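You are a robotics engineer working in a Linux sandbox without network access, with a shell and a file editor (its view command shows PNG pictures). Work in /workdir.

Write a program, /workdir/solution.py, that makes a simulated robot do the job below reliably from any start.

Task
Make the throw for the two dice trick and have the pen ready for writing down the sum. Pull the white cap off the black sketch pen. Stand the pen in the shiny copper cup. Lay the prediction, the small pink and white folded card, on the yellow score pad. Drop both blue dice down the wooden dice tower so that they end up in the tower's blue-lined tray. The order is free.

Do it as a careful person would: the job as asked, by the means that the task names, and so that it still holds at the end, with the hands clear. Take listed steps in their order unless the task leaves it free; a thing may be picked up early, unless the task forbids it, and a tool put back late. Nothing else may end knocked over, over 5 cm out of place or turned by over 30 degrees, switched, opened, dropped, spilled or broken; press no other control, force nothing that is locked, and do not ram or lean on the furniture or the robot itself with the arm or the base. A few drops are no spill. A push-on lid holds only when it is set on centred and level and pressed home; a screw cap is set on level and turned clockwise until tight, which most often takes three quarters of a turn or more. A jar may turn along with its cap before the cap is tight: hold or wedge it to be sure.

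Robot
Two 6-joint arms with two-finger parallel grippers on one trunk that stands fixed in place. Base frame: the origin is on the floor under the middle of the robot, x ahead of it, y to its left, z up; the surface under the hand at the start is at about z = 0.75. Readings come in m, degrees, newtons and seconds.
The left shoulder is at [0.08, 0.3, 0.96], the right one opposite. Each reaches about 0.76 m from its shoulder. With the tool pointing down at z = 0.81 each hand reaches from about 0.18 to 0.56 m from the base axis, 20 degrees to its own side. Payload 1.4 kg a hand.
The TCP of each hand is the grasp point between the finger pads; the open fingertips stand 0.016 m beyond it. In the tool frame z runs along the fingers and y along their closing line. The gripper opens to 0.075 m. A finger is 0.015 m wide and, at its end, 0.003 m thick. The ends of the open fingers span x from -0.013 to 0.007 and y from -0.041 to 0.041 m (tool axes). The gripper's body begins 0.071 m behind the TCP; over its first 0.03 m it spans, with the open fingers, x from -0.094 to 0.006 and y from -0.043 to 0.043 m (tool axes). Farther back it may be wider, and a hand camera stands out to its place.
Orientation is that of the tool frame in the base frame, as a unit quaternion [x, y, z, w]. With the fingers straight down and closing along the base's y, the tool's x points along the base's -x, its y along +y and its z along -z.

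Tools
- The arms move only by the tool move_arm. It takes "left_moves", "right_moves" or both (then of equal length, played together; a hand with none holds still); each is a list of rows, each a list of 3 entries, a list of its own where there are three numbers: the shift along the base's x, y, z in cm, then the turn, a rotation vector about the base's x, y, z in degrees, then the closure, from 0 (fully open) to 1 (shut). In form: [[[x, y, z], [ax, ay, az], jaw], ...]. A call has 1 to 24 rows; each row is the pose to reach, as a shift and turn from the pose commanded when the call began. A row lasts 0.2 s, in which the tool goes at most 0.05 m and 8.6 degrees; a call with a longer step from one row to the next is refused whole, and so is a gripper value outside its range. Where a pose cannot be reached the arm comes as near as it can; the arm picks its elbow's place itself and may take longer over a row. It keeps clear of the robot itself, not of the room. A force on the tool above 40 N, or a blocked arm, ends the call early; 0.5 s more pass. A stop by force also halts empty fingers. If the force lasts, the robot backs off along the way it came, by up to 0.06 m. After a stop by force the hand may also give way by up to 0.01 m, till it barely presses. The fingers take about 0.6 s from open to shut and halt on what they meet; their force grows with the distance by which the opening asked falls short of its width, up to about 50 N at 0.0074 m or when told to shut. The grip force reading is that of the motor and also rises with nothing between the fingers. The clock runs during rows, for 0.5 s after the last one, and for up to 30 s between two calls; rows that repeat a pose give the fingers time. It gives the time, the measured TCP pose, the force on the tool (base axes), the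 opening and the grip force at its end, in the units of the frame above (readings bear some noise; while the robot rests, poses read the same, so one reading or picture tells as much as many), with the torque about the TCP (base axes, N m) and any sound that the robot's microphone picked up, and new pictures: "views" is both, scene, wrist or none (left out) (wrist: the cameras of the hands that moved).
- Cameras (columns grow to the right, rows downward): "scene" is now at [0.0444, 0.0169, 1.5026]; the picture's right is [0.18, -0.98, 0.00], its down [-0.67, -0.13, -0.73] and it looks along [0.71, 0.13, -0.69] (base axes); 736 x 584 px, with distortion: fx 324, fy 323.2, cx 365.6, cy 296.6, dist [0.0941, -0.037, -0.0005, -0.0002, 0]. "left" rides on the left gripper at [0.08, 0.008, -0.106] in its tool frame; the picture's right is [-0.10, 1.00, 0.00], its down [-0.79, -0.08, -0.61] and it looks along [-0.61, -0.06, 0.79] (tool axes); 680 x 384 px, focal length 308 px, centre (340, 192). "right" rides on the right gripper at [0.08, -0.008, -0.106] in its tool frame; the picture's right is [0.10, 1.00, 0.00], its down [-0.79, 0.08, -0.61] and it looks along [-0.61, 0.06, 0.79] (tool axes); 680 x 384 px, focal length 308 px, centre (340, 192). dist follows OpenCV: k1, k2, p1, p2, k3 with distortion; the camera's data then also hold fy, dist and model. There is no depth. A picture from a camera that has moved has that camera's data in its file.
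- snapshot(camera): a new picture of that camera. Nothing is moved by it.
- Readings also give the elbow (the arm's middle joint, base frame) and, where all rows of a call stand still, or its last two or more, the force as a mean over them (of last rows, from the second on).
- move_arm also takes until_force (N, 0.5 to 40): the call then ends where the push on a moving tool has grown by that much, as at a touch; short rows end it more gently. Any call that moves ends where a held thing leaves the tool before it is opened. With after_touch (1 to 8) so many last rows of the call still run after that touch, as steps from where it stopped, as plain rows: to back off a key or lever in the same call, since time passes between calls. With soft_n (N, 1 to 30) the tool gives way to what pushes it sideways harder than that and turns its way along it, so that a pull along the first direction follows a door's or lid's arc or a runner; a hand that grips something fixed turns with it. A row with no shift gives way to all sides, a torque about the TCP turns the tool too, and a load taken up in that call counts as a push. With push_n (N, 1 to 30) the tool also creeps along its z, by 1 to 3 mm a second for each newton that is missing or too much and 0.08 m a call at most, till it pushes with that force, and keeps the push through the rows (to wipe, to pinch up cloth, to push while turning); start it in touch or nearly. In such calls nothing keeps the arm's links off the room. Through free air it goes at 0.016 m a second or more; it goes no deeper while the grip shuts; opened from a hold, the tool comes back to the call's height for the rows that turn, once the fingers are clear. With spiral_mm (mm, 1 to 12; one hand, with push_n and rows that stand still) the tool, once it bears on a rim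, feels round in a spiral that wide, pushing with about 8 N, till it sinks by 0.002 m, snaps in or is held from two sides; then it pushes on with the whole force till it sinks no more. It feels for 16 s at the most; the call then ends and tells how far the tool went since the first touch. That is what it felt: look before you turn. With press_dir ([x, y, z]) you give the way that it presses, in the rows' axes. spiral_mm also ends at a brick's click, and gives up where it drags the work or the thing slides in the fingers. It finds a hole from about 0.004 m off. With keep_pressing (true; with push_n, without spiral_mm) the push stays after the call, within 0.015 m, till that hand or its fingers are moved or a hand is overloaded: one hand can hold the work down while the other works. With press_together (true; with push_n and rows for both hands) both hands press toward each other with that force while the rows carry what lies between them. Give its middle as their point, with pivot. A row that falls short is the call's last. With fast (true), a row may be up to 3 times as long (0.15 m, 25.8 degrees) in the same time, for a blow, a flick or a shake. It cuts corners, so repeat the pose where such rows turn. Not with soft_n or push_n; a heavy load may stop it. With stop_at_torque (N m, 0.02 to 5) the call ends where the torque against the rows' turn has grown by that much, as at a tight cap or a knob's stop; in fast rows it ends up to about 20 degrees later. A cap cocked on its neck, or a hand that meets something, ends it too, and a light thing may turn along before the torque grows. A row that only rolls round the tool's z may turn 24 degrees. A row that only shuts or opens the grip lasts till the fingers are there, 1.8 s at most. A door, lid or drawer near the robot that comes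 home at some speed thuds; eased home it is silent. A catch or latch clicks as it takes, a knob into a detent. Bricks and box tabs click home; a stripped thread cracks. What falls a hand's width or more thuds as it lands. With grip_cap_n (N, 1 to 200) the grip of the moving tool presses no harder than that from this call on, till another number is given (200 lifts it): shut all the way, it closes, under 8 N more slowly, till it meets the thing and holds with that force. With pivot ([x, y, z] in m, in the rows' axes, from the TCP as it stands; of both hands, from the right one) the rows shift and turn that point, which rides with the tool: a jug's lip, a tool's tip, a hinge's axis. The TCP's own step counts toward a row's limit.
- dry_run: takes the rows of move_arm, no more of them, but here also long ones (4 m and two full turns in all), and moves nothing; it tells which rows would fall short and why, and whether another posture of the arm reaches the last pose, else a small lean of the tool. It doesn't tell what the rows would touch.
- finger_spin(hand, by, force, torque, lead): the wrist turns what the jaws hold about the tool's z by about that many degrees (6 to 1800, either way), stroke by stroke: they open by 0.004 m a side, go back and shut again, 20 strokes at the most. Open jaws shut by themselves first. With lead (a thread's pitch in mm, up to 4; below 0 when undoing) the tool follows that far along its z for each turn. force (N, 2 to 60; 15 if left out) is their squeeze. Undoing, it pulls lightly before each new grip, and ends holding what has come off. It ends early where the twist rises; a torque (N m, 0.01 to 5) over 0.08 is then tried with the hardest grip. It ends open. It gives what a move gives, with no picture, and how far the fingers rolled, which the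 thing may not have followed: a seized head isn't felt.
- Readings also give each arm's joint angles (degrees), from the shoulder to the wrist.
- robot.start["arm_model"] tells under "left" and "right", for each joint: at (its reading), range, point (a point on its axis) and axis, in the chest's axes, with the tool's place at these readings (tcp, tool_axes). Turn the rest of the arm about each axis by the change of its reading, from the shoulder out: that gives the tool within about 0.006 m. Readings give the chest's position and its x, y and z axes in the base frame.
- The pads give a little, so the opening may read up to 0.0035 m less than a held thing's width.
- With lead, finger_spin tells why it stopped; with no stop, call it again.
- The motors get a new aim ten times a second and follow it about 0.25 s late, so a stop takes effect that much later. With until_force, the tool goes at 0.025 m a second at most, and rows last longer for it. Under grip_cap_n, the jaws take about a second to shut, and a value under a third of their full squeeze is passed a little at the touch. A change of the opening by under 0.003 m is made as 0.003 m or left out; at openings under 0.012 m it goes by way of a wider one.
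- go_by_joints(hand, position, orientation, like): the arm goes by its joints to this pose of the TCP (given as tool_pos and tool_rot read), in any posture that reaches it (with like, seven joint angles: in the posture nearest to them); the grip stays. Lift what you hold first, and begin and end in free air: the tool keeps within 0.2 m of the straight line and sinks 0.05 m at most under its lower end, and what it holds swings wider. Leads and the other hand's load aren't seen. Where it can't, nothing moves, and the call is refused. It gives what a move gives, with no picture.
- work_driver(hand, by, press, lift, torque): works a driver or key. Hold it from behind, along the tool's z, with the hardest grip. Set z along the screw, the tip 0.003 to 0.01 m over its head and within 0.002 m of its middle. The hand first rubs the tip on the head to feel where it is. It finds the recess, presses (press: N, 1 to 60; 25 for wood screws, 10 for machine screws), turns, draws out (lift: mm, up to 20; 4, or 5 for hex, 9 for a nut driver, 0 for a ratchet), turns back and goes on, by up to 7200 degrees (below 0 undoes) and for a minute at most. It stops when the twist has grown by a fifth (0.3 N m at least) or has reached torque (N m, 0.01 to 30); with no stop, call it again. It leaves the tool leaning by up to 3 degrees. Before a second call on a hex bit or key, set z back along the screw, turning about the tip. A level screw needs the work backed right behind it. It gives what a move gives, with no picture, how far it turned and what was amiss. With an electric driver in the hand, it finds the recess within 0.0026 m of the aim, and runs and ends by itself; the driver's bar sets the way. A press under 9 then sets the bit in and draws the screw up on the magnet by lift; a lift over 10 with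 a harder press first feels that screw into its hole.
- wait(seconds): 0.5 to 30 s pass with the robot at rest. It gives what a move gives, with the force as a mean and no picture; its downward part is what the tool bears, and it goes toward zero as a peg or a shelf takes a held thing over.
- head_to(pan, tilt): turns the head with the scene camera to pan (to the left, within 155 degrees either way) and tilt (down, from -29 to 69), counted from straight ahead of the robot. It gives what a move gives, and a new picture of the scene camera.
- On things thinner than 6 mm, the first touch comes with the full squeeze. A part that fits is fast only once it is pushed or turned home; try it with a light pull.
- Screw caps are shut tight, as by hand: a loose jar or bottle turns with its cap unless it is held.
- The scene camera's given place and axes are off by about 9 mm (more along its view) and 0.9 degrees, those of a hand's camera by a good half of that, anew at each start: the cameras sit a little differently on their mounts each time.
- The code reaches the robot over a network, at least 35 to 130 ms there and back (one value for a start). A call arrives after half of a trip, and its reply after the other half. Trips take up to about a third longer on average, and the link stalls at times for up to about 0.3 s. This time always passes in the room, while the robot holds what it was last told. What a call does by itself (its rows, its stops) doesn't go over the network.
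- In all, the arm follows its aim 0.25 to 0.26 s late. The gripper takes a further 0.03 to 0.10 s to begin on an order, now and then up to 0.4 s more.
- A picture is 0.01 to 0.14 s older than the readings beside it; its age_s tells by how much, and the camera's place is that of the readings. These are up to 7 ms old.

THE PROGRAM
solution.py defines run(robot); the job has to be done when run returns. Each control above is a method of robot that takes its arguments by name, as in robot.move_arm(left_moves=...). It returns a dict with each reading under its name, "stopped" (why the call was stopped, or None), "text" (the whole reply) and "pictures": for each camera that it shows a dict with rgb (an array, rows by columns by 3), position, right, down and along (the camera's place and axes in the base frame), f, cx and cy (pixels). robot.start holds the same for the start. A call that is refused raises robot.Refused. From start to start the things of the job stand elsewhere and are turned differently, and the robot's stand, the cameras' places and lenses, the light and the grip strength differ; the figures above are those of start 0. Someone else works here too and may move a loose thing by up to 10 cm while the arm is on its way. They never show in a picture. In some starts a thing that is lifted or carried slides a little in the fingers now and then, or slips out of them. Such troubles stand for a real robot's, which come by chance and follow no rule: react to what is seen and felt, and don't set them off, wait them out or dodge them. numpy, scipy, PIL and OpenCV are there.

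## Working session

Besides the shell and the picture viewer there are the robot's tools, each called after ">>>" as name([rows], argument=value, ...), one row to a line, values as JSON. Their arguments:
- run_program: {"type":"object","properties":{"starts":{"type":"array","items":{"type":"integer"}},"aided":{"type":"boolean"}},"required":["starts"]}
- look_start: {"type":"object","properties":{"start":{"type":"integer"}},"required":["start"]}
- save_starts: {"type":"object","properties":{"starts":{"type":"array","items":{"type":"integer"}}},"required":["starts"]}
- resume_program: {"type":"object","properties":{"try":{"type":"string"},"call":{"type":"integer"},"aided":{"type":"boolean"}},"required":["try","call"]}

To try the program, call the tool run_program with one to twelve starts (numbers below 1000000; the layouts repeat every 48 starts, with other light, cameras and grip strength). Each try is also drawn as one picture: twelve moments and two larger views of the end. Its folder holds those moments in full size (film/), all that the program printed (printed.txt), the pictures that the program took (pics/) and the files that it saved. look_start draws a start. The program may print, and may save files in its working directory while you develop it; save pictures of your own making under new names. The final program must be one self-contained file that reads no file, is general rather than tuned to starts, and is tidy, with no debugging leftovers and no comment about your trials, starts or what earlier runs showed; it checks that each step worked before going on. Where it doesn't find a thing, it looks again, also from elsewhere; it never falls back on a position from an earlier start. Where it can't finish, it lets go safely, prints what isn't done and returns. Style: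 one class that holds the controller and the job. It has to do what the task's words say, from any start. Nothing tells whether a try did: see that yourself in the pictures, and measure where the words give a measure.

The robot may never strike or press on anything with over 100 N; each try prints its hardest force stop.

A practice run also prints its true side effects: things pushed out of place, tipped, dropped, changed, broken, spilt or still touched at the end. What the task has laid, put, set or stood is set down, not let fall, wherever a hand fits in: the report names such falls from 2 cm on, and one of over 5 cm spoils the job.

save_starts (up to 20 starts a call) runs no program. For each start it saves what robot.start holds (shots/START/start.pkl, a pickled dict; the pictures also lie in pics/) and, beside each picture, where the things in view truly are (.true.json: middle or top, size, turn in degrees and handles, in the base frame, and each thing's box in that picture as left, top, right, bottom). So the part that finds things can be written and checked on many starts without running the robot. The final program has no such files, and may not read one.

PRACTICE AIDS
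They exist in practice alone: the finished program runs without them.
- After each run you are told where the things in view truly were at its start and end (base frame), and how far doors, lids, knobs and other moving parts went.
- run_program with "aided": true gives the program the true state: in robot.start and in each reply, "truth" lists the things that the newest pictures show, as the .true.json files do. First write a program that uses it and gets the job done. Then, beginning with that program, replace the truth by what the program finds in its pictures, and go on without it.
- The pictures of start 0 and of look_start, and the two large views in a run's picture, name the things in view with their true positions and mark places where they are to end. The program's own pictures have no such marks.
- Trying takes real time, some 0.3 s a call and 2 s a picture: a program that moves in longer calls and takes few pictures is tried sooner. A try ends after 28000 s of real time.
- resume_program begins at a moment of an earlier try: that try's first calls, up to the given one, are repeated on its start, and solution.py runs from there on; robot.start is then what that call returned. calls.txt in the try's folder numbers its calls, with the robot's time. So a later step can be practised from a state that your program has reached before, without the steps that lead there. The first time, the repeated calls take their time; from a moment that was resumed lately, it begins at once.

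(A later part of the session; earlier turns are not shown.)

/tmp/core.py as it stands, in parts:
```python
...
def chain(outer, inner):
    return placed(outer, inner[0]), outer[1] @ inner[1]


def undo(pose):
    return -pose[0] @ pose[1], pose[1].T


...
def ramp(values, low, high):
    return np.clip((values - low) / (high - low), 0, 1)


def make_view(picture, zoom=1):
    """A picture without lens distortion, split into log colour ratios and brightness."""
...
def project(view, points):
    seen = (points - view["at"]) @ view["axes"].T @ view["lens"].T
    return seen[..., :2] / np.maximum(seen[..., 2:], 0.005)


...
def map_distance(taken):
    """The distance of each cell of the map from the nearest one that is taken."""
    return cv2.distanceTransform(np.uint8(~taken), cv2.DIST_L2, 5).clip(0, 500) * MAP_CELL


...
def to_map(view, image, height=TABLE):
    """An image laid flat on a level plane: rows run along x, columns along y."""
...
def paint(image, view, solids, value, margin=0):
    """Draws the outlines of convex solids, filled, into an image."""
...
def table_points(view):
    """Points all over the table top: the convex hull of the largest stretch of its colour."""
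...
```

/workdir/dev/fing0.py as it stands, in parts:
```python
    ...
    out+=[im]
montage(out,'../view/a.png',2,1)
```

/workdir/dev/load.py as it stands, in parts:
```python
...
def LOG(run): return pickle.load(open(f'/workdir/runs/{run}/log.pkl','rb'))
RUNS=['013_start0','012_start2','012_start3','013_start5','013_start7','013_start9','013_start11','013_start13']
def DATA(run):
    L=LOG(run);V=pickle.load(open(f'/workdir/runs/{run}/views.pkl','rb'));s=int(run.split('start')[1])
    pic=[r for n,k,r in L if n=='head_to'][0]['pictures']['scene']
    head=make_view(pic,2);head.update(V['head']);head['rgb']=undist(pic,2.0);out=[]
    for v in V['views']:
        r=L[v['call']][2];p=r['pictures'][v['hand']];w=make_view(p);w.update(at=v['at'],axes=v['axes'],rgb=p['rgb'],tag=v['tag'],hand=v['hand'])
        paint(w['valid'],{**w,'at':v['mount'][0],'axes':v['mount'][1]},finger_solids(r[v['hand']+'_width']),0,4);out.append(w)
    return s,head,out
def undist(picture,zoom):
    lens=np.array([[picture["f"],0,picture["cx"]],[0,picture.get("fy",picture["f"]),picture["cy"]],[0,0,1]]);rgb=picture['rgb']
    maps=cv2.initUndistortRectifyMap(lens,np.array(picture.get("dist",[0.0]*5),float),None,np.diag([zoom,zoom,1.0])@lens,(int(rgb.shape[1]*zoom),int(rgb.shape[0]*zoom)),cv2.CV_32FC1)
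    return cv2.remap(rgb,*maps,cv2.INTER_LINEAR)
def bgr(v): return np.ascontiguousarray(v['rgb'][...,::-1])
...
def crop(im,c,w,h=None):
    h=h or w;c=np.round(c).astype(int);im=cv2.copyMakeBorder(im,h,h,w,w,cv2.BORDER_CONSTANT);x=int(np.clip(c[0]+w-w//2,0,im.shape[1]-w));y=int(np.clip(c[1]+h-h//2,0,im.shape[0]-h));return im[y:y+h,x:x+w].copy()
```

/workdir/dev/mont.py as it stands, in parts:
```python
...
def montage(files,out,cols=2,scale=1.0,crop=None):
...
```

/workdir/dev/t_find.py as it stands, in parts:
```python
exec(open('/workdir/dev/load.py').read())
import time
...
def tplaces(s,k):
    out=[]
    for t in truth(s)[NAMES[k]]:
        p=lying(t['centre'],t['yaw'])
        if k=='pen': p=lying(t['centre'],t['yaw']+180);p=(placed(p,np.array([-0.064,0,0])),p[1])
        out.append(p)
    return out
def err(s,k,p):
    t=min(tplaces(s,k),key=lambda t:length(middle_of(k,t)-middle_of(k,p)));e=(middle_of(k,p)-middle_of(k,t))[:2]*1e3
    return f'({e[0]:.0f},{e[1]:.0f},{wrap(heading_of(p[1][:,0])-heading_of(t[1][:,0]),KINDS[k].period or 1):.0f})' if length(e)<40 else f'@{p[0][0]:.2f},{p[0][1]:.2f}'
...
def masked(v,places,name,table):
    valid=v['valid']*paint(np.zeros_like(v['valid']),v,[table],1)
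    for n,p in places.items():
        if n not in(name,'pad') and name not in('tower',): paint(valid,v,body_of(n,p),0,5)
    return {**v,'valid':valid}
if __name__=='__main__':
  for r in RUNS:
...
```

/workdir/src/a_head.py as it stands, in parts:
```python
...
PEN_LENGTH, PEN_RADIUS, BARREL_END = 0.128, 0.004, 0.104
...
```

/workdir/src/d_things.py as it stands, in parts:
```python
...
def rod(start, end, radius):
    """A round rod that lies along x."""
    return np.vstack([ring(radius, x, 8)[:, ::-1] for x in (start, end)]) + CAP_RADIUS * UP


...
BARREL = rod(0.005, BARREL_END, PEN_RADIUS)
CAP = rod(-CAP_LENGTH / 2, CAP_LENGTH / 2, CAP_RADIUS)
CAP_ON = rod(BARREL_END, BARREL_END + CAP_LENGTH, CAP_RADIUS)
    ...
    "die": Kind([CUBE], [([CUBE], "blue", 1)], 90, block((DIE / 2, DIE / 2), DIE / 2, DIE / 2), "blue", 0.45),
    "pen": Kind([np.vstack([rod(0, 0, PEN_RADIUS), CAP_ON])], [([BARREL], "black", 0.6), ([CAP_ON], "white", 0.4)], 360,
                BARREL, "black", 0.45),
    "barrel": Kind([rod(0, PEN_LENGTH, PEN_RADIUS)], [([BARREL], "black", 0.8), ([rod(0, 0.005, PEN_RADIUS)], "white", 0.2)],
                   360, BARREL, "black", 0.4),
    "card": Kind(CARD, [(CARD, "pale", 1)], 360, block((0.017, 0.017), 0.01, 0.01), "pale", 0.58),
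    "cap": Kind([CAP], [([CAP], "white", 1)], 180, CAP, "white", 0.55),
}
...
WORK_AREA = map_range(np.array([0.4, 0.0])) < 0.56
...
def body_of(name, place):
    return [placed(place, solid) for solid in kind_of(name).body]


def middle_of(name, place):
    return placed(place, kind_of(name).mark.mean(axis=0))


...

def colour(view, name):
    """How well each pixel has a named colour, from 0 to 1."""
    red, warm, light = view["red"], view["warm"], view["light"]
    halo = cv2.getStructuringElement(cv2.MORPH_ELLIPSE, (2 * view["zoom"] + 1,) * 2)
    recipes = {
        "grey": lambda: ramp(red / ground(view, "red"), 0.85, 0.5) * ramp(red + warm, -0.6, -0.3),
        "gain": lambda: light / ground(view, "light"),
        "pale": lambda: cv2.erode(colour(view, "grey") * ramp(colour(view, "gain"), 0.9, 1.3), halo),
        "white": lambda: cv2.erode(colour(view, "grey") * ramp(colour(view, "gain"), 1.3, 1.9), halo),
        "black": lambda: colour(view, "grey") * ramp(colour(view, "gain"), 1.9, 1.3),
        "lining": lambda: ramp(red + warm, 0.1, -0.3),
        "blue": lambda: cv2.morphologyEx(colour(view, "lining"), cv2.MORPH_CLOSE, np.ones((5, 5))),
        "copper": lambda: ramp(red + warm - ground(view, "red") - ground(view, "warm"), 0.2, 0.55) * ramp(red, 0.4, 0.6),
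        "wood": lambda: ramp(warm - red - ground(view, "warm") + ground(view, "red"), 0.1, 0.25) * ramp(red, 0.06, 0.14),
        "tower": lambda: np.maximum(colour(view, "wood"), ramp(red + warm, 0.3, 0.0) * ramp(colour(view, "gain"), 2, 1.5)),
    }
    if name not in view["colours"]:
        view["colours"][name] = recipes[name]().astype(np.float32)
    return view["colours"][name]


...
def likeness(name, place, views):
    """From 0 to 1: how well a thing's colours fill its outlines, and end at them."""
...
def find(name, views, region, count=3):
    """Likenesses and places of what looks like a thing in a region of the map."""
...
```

```bash
cd /workdir; cut -c1-150 runs/014_start3/dev.txt | grep -v "glide\|travel" | grep -v "^   locate" | head -120
```

```text
 hand_view left -> view0 play [0.0, -0.0, -0.0, -0.0, 0.0, 0.0] #3 0.4s
 hand_view right -> view0 play [0.0, -0.0, 0.0, -0.0, 0.0, 0.0] #3 0.4s
 > survey  #4
  locate tower [view4] -> True [553, -243, 750]h-134 q=0.78 #4 1.8s
  locate cup [view4] -> True [439, 271, 750]h0 q=0.84 #4 0.1s
  locate pad [view4] -> True [682, 204, 750]h113 q=0.86 #4 0.3s
  locate first die [view4] -> True [431, -41, 750]h13 q=0.82 #4 0.3s
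  locate second die [view4] -> True [563, 71, 750]h69 q=0.80 #4 0.3s
  locate pen [view4] -> False - #4 0.9s
  locate card [view4] -> True [530, 216, 750]h-170 q=0.82 #4 0.5s
 hand_view left -> view6 play [-0.0, -0.0, -0.0, -0.0, 0.1, 0.0] #6 0.4s
 hand_view left -> view8 play [0.1, -0.0, -0.0, 0.0, -0.1, -0.1] #8 0.4s
 hand_view right -> view12 play [-0.0, 0.0, 0.0, -0.0, 0.1, 0.1] #12 0.4s
 hand_view right -> view14 play [0.0, -0.0, -0.0, -0.1, -0.0, -0.1] #14 0.4s
 > survey  #15
  locate tower [view16] -> True [549, -242, 750]h-134 q=0.79 #16 2.2s
  locate cup [view16] -> True [439, 273, 750]h0 q=0.84 #16 0.1s
  locate pad [view16] -> True [682, 206, 750]h113 q=0.86 #16 0.4s
  locate first die [view16] -> True [429, -39, 750]h9 q=0.82 #16 0.3s
  locate second die [view16] -> True [561, 73, 750]h68 q=0.80 #16 0.4s
  locate pen [view16] -> True [401, 32, 750]h95 q=0.63 #16 1.3s
  locate card [view16] -> True [529, 218, 750]h-170 q=0.83 #16 0.6s
 > throw_die  #17
  > need tower #17
  > inspect first die #17
   hand_view right -> view18 play [-0.1, 0.0, 0.0, -0.0, 0.2, 0.1] #18 0.4s
  plan_pick first die [429, -39, 750]h-2 [100]  -> [right,[0, -2, 19]h90t15]  #19 0.2s
  > pick_up first die [100] right [0, -2, 19]h90t15 #20
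   grip right 0.05 -> 0.05  #20 0.0s
   hand_view right -> view22 play [-0.0, 0.0, 0.0, -0.1, 0.2, -0.0] #22 0.4s
   > close_on right first die [430, -40, 769]h86t15 #25
    grip right 0 -> 0.0172  #28 0.0s
  > bring_to right tower  0.02 #30
   hand_view right -> view31(UNREG) play [0.0, 0.0, 0.0, 0.0, 0.0, 0.0] #31 0.2s
  grip right 0.04 -> 0.0401  #34 0.0s
 > survey  #36
  locate tower [view37] -> True [551, -241, 750]h-134 q=0.78 #37 2.5s
  locate cup [view37] -> True [440, 275, 750]h0 q=0.84 #37 0.2s
  locate pad [view37] -> True [682, 206, 750]h113 q=0.86 #37 0.4s
  locate first die [view37] -> True [562, 73, 750]h62 q=0.81 #37 0.5s
  locate second die [view37] -> False - #37 0.4s
  locate pen [view37] -> True [402, 33, 750]h95 q=0.63 #37 0.9s
  locate card [view37] -> True [530, 219, 750]h-170 q=0.83 #37 0.3s
 > throw_die  #38
  > need tower #38
  > inspect second die #38
   hand_view left -> view39 play [-0.1, 0.0, 0.0, 0.0, 0.2, 0.0] #39 0.4s
  plan_pick second die [557, 71, 750]h65 [100]  -> [right,[-6, 0, 18]h0t42]  #40 0.1s
  > pick_up second die [100] right [-6, 0, 18]h0t42 #41
   grip right 0.05 -> 0.0502  #41 0.0s
   hand_view right -> view45 play [-0.0, -0.0, -0.0, 0.0, 0.1, -0.2] #45 0.4s
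   > close_on right second die [557, 67, 768]h65t42 #48
    grip right 0 -> 0.0168  #50 0.0s
  > bring_to right tower  0.02 #52
   hand_view right -> view53(UNREG) play [0.0, 0.0, 0.0, 0.0, 0.0, 0.0] #53 0.2s
  grip right 0.04 -> 0.0399  #56 0.0s
 > survey  #58
  locate tower [view59] -> True [551, -242, 750]h-134 q=0.78 #59 2.4s
  locate cup [view59] -> True [439, 274, 750]h0 q=0.84 #59 0.2s
  locate pad [view59] -> True [682, 206, 750]h113 q=0.86 #59 0.4s
  locate first die [view59] -> False - #59 0.3s
  locate second die [view59] -> False - #59 0.4s
  locate pen [view59] -> True [402, 32, 750]h95 q=0.63 #59 1.1s
  locate card [view59] -> True [530, 219, 750]h-170 q=0.83 #59 0.6s
 > lay_card  #60
  > need pad card #60
  > inspect card #60
   hand_view left -> view61 play [-0.0, -0.0, -0.0, 0.0, -0.0, 0.1] #61 0.4s
  plan_pick card [530, 219, 750]h-170 [14]  ->   #62 0.1s
  > shift card [14]   #63
   plan_pick card [400, -48, 750]h0 [14]  -> [left,[-6, -4, 23]h0t42]  #62 0.1s
   plan_pick card [400, -48, 750]h45 [14]  -> [left,[6, -4, 23]h-180t42]  #62 0.2s
   plan_pick card [400, -48, 750]h90 [14]  -> [left,[6, -4, 23]h-180t42]  #62 0.1s
   plan_pick card [400, -48, 750]h135 [14]  -> [left,[6, -4, 23]h-180t42]  #62 0.2s
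   plan_pick card [400, -48, 750]h180 [14]  -> [left,[6, -4, 23]h-180t42]  #62 0.1s
   plan_pick card [400, -48, 750]h-135 [14]  -> [left,[-6, -4, 23]h0t42]  #62 0.2s
   plan_pick card [400, -48, 750]h-90 [14]  -> [left,[-6, -4, 23]h0t42]  #62 0.1s
   plan_pick card [400, -48, 750]h-45 [14]  -> [left,[-6, -4, 23]h0t42]  #62 0.2s
   plan_pick card [376, -48, 750]h0 [14]  ->   #62 0.1s
   plan_pick card [376, -48, 750]h45 [14]  -> [left,[6, -4, 23]h-180t42]  #62 0.1s
   plan_pick card [376, -48, 750]h90 [14]  -> [left,[6, -4, 23]h-180t42]  #62 0.1s
   plan_pick card [376, -48, 750]h135 [14]  ->   #62 0.2s
   plan_pick card [376, -48, 750]h180 [14]  ->   #62 0.1s
   plan_pick card [376, -48, 750]h-135 [14]  -> [left,[-6, -4, 23]h0t42]  #62 0.1s
   plan_pick card [376, -48, 750]h-90 [14]  -> [left,[-6, -4, 23]h0t42]  #62 0.1s
   plan_pick card [530, 219, 750]h-170 [14]  -> [left,[2, -4, 24]h-180t15]  #62 0.0s
   > pick_up card [14] left [2, -4, 24]h-180t15 #63
    grip left 0.06 -> 0.0601  #63 0.0s
    hand_view left -> view65 play [0.1, 0.0, 0.0, 0.1, -0.1, -0.1] #65 0.3s
    locate card [view65,view66] -> True [530, 220, 750]h-170 q=0.91 #66 0.9s
    > close_on left card [527, 223, 774]h10t15 #68
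     grip left 0 -> 0  #70 0.0s
   > set_down left [12] #72
    hand_view left -> view73 play [-0.1, 0.1, 0.1, 0.0, 0.3, -0.0] #73 0.5s
    > release left [404, -46, 774]h-90t15 #74
     grip left 0.06 -> 0.0601  #76 0.0s
 > survey  #78
  locate tower [view80] -> True [552, -242, 750]h-134 q=0.78 #80 2.1s
  locate cup [view80] -> True [439, 274, 750]h0 q=0.84 #80 0.2s
  locate pad [view80] -> True [682, 206, 750]h113 q=0.86 #80 0.5s
  locate first die [view80] -> False - #80 0.4s
  locate second die [view80] -> False - #80 0.4s
  locate pen [view80] -> True [402, 32, 750]h95 q=0.64 #80 1.2s
  locate card [view80] -> True [452, 202, 750]h155 q=0.80 #80 0.6s
 > stand_pen  #81
  > need cup pen #81
  > inspect pen #81
   hand_view left -> view82 play [-0.0, 0.1, 0.0, -0.0, 0.1, 0.0] #82 0.4s
  plan_pick pen [402, 33, 750]h95 [[0.25,[19, 0, 14]h0t35],[0,[18, 0, 14]h0t40],[0.4,[17, 0, 13]h0t48]]  [right] -> [right,[18, 0, 14]h0t40]  #83 0.0s
  > pick_up pen [[0.25,[19, 0, 14]h0t35],[0,[18, 0, 14]h0t40],[0.4,[17, 0, 13]h0t48]] right [18, 0, 14]h0t40 #84
   grip right 0.036 -> 0.0357  #84 0.0s
   hand_view right -> view88 play [-0.0, 0.1, 0.0, 0.0, 0.2, 0.1] #88 0.4s
TROUBLE the pen is not where it was seen
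 > survey  #90
  locate tower [view92] -> True [552, -242, 750]h-134 q=0.77 #92 2.1s
  locate cup [view92] -> True [440, 275, 750]h0 q=0.84 #92 0.1s
  locate pad [view92] -> True [684, 206, 750]h114 q=0.87 #92 0.5s
  locate first die [view92] -> False - #92 0.3s
  locate second die [view92] -> False - #92 0.4s
  locate pen [view92] -> True [402, 33, 750]h95 q=0.63 #92 1.0s
```

View /workdir/runs/014_start3/film.png

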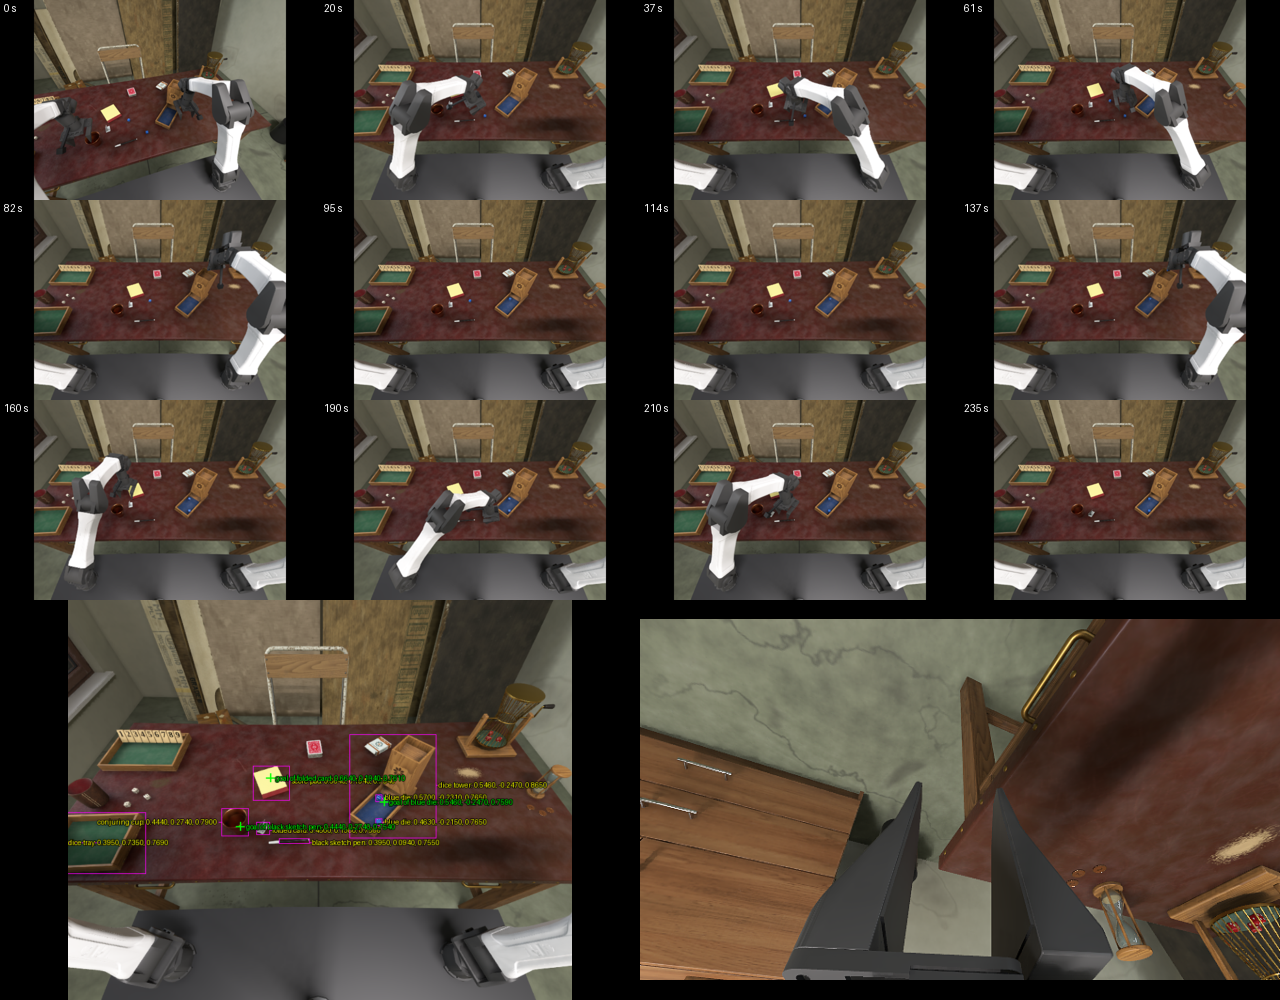

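```bash
cd /workdir; cat > dev/v.py <<'E'
"""usage: v.py run call[:colour[:thing]] ... ; shows pictures with models; importable"""
exec(open('/workdir/dev/load.py').read().split('RUNS=')[0]);exec('def undist'+open('/workdir/dev/load.py').read().split('def undist')[1])
def RUN(run):
    run=os.path.basename(glob.glob(f'/workdir/runs/{run}*')[0]);return LOG(run),pickle.load(open(f'/workdir/runs/{run}/views.pkl','rb'))
def VIEW(L,V,c,cam=None):
    v=[v for v in V if v['call']==c and cam in(None,v['cam'])][0];p=L[c][2]['pictures'][v['cam']];z=2 if v['cam']=='scene' else 1
    w=make_view(p,z);w.update(v);w['valid']=np.unpackbits(v['valid'])[:w['red'].size].reshape(w['red'].shape).astype(np.float32);w['rgb']=undist(p,z);return w
def things(w):
    return {**w['places'],**{n:chain(w['poses'][h],undo(g)) for h,(n,g) in w['held'].items()}}
def draw(w,col=None,focus=None,models=True,zoom=1):
    im=bgr(w) if not col else cv2.cvtColor((np.clip(colour(w,col),0,1)*255).astype(np.uint8),cv2.COLOR_GRAY2BGR)
    im=cv2.resize(im,None,fx=zoom,fy=zoom,interpolation=cv2.INTER_CUBIC)
    if models:
        cv2.drawContours(im,cv2.findContours(cv2.resize(w['valid'],None,fx=zoom,fy=zoom).astype(np.uint8),cv2.RETR_LIST,cv2.CHAIN_APPROX_SIMPLE)[0],-1,(255,128,0),1)
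        for n,p in things(w).items():
            for so in body_of(n,p):
                if ((so-w['at'])@w['axes'][2]).min()>0.01: cv2.polylines(im,[cv2.convexHull(((project(w,so)+.5)*zoom).astype(np.int32))],True,(0,255,0),1)
    if focus or w['cam']=='scene':
        c=project(w,middle_of(focus,things(w)[focus]) if focus else np.array([.5,.05,.78]));im=crop(im,c*zoom,680,384)
    cv2.putText(im,f"{w['call']} {w['cam']}",(5,15),0,.5,(0,255,255));return im
def tr(r,names):
    return [(t['name'][-8:],t.get('centre'),t.get('yaw'),t.get('tilt'),t.get('now')) for t in r.get('truth',[]) if any(n in t['name'] for n in names)]
if __name__=='__main__':
    L,V=RUN(sys.argv[1]);ims=[]
    for a in sys.argv[2:]:
        a=(a.split(':')+['','',''])[:4];ims.append(draw(VIEW(L,V,int(a[0])),a[1].strip('-'),a[2].replace('_',' '),a[1]!='-',float(a[3] or 1)))
    montage(ims,'view/a.png',2)
E
cat > /tmp/a.py <<'E'
import sys;sys.path.insert(0,'/workdir/dev')
from v import *
L,V=RUN('014')
for c in range(65,78):
    n,k,r=L[c];print(c,n,r.get('time'),r.get('stopped'),r.get('left_width'),r.get('left_gripper_force'),r.get('left_tool_pos'),tr(r,['folded']))
print(L[35][2]['text'][-600:]); print(L[34][2]['text'][:900])
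E
python3 /tmp/a.py; python3 dev/v.py 014 65 73 88 88:black 89 31
```

```text
65 move_arm 169.6 None 0.0601 0.1 [0.5258, 0.2187, 0.8216] [('ded card', [0.53, 0.216, 0.75], -170.0, 0, None), ('ard leaf', [0.529, 0.223, 0.764], None, None, 0.3)]
66 snapshot None None None None None [('ded card', [0.53, 0.216, 0.75], -170.0, 0, None), ('ard leaf', [0.529, 0.223, 0.764], None, None, 0.3)]
67 move_arm 172.8 None 0.0601 0.1 [0.5274, 0.2219, 0.8102] [('ded card', [0.458, 0.2, 0.75], 161.0, 0, None), ('ard leaf', [0.46, 0.206, 0.764], None, None, -0.8)]
68 move_arm 174.4 None 0.0601 0.1 [0.5271, 0.2217, 0.7874] [('ded card', [0.45, 0.198, 0.75], 156.0, 0, None), ('ard leaf', [0.453, 0.205, 0.764], None, None, -0.8)]
69 move_arm 175.9 None 0.0601 0.1 [0.5264, 0.2207, 0.7749] [('ded card', [0.45, 0.198, 0.75], 156.0, 0, None), ('ard leaf', [0.453, 0.205, 0.764], None, None, -0.8)]
70 move_arm 177.3 None 0.0 39.4 [0.5258, 0.221, 0.7736] [('ded card', [0.45, 0.198, 0.75], 156.0, 0, None), ('ard leaf', [0.453, 0.205, 0.764], None, None, -0.8)]
71 move_arm 179.3 None 0.0 39.5 [0.5266, 0.2216, 0.8207] [('ded card', [0.45, 0.198, 0.75], 156.0, 0, None), ('ard leaf', [0.453, 0.205, 0.764], None, None, -0.8)]
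72 move_arm 183.3 None 0.0 39.3 [0.4025, -0.0491, 0.8252] [('ded card', [0.45, 0.198, 0.75], 156.0, 0, None), ('ard leaf', [0.453, 0.205, 0.764], None, None, -0.8)]
73 move_arm 184.2 None 0.0 39.4 [0.4025, -0.0492, 0.8252] [('ded card', [0.45, 0.198, 0.75], 156.0, 0, None), ('ard leaf', [0.453, 0.205, 0.764], None, None, -0.8)]
74 move_arm 186.7 None 0.0 38.9 [0.4007, -0.0514, 0.7887] [('ded card', [0.45, 0.198, 0.75], 156.0, 0, None), ('ard leaf', [0.453, 0.205, 0.764], None, None, -0.8)]
75 move_arm 188.2 None 0.0 39.5 [0.4012, -0.0518, 0.7771] [('ded card', [0.45, 0.198, 0.75], 156.0, 0, None), ('ard leaf', [0.453, 0.205, 0.764], None, None, -0.8)]
76 move_arm 189.6 None 0.0601 0.1 [0.3999, -0.0518, 0.7747] [('ded card', [0.45, 0.198, 0.75], 156.0, 0, None), ('ard leaf', [0.453, 0.205, 0.764], None, None, -0.8)]
77 move_arm 191.6 None 0.0601 0.1 [0.3992, -0.0514, 0.822] [('ded card', [0.45, 0.198, 0.75], 156.0, 0, None), ('ard leaf', [0.453, 0.205, 0.764], None, None, -0.8)]
 0.075
left_gripper_force: 0.1
left_joint angles: [-69.9, 3.8, 0.0, 104.2, 65.9, 89.1, -1.8]
left_elbow: [0.0731, 0.3351, 1.2232]
right_tool_pos: [0.5959, -0.2988, 1.0035]
right_tool_rot: [-0.009, 0.911, -0.004, 0.413]
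right_force: [-1.9, -0.5, 0.6]
right_mean force: [-1.46, -0.34, 0.68]
right_ft_torque: [0.03, 0.06, 0.05]
right_width: 0.0401
right_gripper_force: 0.0
right_joint angles: [0.2, 25.0, 0.0, 79.7, 26.5, 90.1, -1.0]
right_elbow: [0.1918, -0.299, 1.199]
chest position: [-0.0001, -0.0001, 0.96]
chest axes: [[1.0, 0.0, 0.0], [0.0, 1.0, 0.0], [0.0, 0.0, 1.0]]
head pan, tilt: [0.0, 55.1]
time: 88.5
left_tool_pos: [0.1541, 0.5539, 0.961]
left_tool_rot: [-0.559, 0.828, 0.025, 0.047]
left_force: [1.5, 0.5, 1.0]
left_mean force: [0.97, 1.26, 0.33]
left_ft_torque: [0.0, 0.07, -0.02]
left_width: 0.075
left_gripper_force: 0.0
left_joint angles: [-69.9, 3.8, 0.0, 104.2, 65.9, 89.1, -1.8]
left_elbow: [0.0731, 0.3351, 1.2232]
right_tool_pos: [0.5959, -0.2989, 1.0037]
right_tool_rot: [-0.009, 0.911, -0.004, 0.413]
right_force: [-2.2, -0.3, 1.4]
right_mean force: [-1.91, -0.66, 0.64]
right_ft_torque: [0.01, 0.04, 0.01]
right_width: 0.0401
right_gripper_force: 0.0
right_joint angles: [0.2, 25.0, 0.0, 79.7, 26.5, 90.1, -1.0]
right_elbow: [0.1918, -0.299, 1.199]
right joints allow a turn about the tool's z of: [120.0, -120.0]
chest position: [-0.0001, -0.0001, 0.96]
chest axes: [[1.0, 0.0, 0.0], [0.0, 1.0, 0.0], [0.0, 0.0, 1.0]]
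head pan, tilt: [0.0, 55.1]
```

View /workdir/view/a.png

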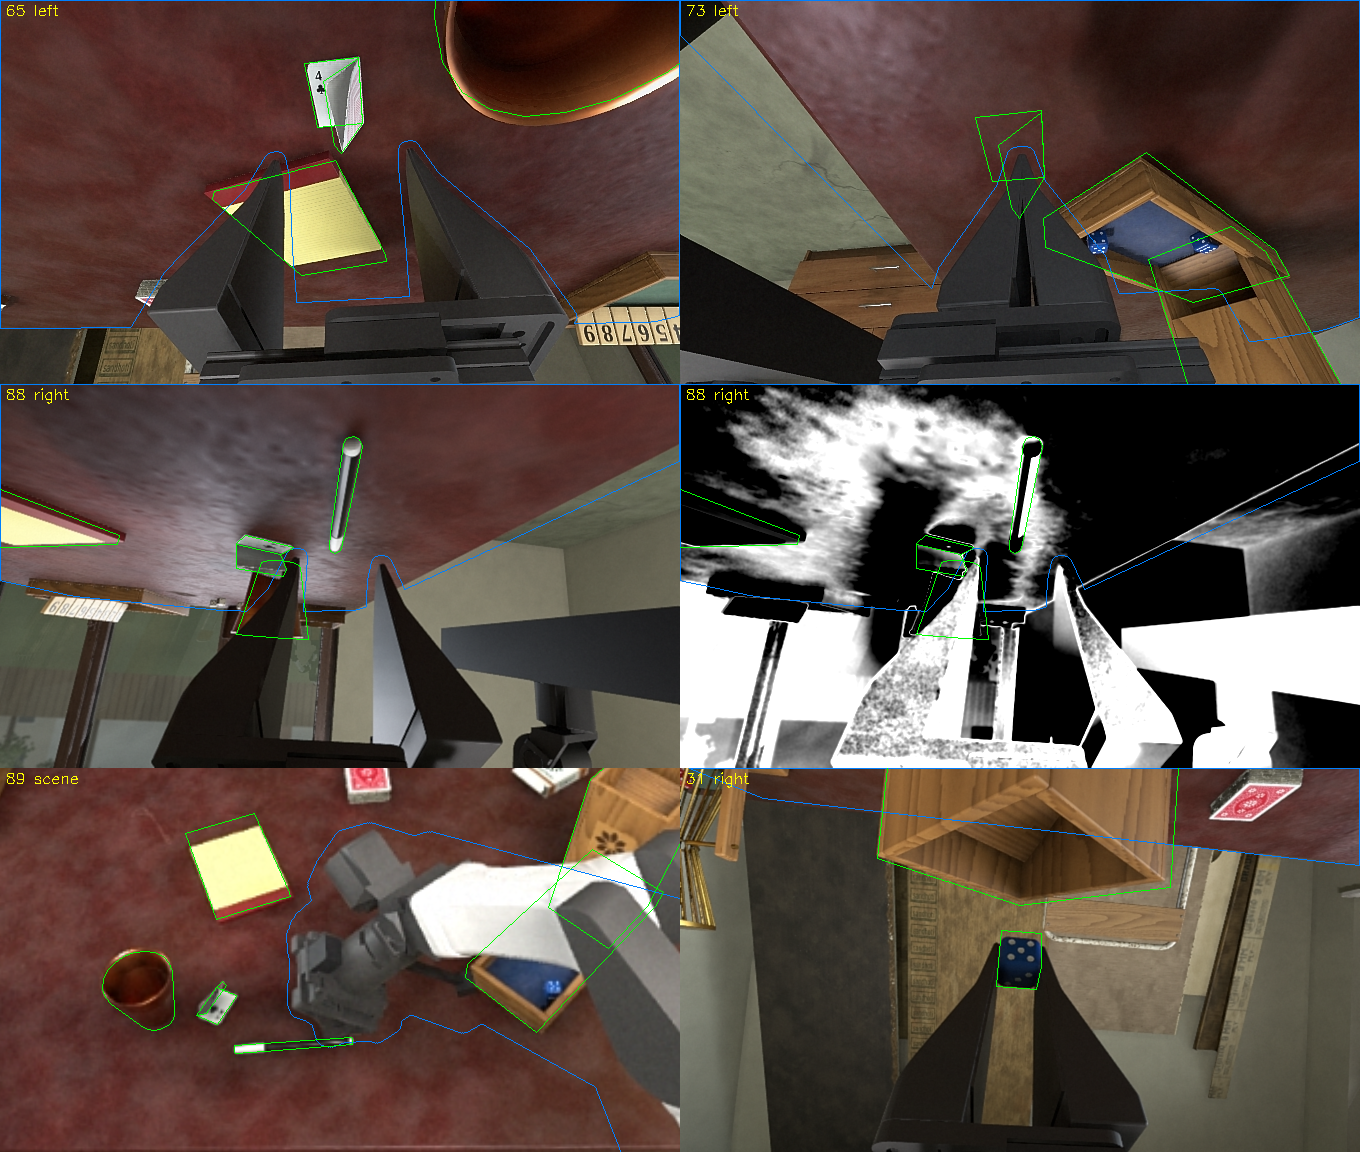

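```bash
cd /workdir; python3 - <<'E'
p='/workdir/src/d_things.py';s=open(p).read()
s=s.replace('''def colour(view, name):''','''def off_median(image):
    """How far each pixel, of values from -1 to 7, lies above the median of its neighbourhood."""
    small = cv2.resize(image, None, fx=0.5, fy=0.5, interpolation=cv2.INTER_AREA)
    median = cv2.medianBlur(np.uint8(np.clip(32 * small + 32.5, 0, 255)), 27)
    return image - cv2.resize(median.astype(np.float32) / 32 - 1, image.shape[::-1])


def colour(view, name):''')
s=s.replace('''        "black": lambda: colour(view, "grey") * ramp(colour(view, "gain"), 1.9, 1.3),
''','''        "thin": lambda: np.maximum(ramp(off_median(red), -0.08, -0.22), ramp(np.abs(off_median(np.log(light))), 0.25, 0.5)),
        "ivory": lambda: cv2.erode(ramp(off_median(np.log(light)), 0.25, 0.6) * ramp(red, 0.4, 0.25), halo),
''')
s=s.replace('[([BARREL], "black", 0.6), ([CAP_ON], "white", 0.4)]','[([BARREL], "thin", 0.6), ([CAP_ON], "ivory", 0.4)]').replace('BARREL, "black", 0.45','BARREL, "thin", 0.45')
s=s.replace('[([BARREL], "black", 0.8), ([rod(0, 0.005, PEN_RADIUS)], "white", 0.2)]','[([BARREL], "thin", 0.8), ([rod(0, 0.005, PEN_RADIUS)], "ivory", 0.2)]').replace('BARREL, "black", 0.4)','BARREL, "thin", 0.45)')
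s=s.replace('[([CAP], "white", 1)], 180, CAP, "white"','[([CAP], "ivory", 1)], 180, CAP, "ivory"')
open(p,'w').write(s)
E
cat > /tmp/a.py <<'E'
exec(open('/workdir/dev/t_find.py').read().split("if __name__")[0])
ims=[]
g=lambda a:cv2.cvtColor((a*255).astype(np.uint8),cv2.COLOR_GRAY2BGR)
for r in RUNS:
    s,head,vs=DATA(r);table=table_points(head);P={n:tplaces(s,n)[0] for n in('tower','cup')};out=[]
    reg=WORK_AREA&(map_distance(to_map(head,paint(np.zeros_like(head['valid']),head,[table],1))<.5)>0.02)
    for v in [head]+[v for v in vs if v['tag']=='pen']:
        F=sorted(find('pen',[masked(v,P,'pen',table)],reg,4),key=lambda f:-f[0]);out.append(' '.join(f'{q:.2f}{err(s,"pen",p)}' for q,p in F[:3]))
    print(s,' | '.join(out))
    ims.append(crop(g(colour(head,'thin')),project(head,np.array([.5,.1,.75])),680,384))
import v as vv
L,V=vv.RUN('014');w=vv.VIEW(L,V,88);print(likeness('pen',w['places']['pen'],[w]));ims=ims[:5]+[g(colour(w,'thin'))]
montage(ims,'view/a.png',2,.8)
E
python3 /tmp/a.py
```

```text
0 0.54(-6,-6,-1) 0.32(-9,35,-0) 0.29@1.00,0.04 | 0.81(-6,-3,-1) 0.48(-9,33,179) 0.39@0.60,0.32 | 0.42(-6,9,-2) 0.29@0.85,0.09 0.20@0.63,0.15
2 0.61(-7,2,-1) 0.30@0.95,-0.06 0.29@0.84,-0.21 | 0.51@0.39,-0.07 0.50@0.39,0.02 0.30@0.45,-0.07 | 0.78(-7,3,-0) 0.78(-7,5,-0) 0.48@0.61,0.15
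3 0.31(-1,40,0) 0.29@0.96,-0.01 0.28@0.85,-0.16 | 0.50@0.40,0.09 0.48(-2,36,180) 0.33@0.58,0.17 | 0.68(3,-0,-0) 0.42@0.40,0.08 0.23@0.31,0.54
5 0.31@0.40,0.05 0.29@0.95,-0.03 0.24@0.80,-0.22 | 0.50@0.39,-0.07 0.47(-19,34,-1) 0.35@0.63,0.14 | 0.38@0.40,0.03 0.36(5,-31,-178) 0.31@0.58,0.16
7 0.46(-3,-4,-1) 0.38@0.72,0.19 0.37@0.64,0.30 | 0.44@0.64,0.29 0.39(-0,-40,-178) 0.25(-6,34,-3) | 0.38@0.50,0.33 0.35(-7,-10,1) 0.34@0.29,0.35
9 0.33@0.90,0.12 0.32(-3,38,1) 0.27@0.82,-0.30 | 0.77(-2,0,-1) 0.51(-1,-39,177) 0.33@0.47,-0.02 | 0.53(0,-4,0) 0.33@0.34,0.13 0.25@0.59,0.15
11 0.33@0.91,0.01 0.31(-1,38,0) 0.17@0.36,0.56 | 0.56(2,5,-1) 0.38@0.35,0.05 0.30@0.26,0.35
13 0.43(-4,14,-6) 0.31@1.00,0.00 0.29@0.46,0.56 | 0.40(4,-31,179) 0.39@0.45,0.03 0.27@0.58,-0.09 | 0.56(-3,-4,-2) 0.41(-5,28,179) 0.37@0.59,0.25
0.46875092
```

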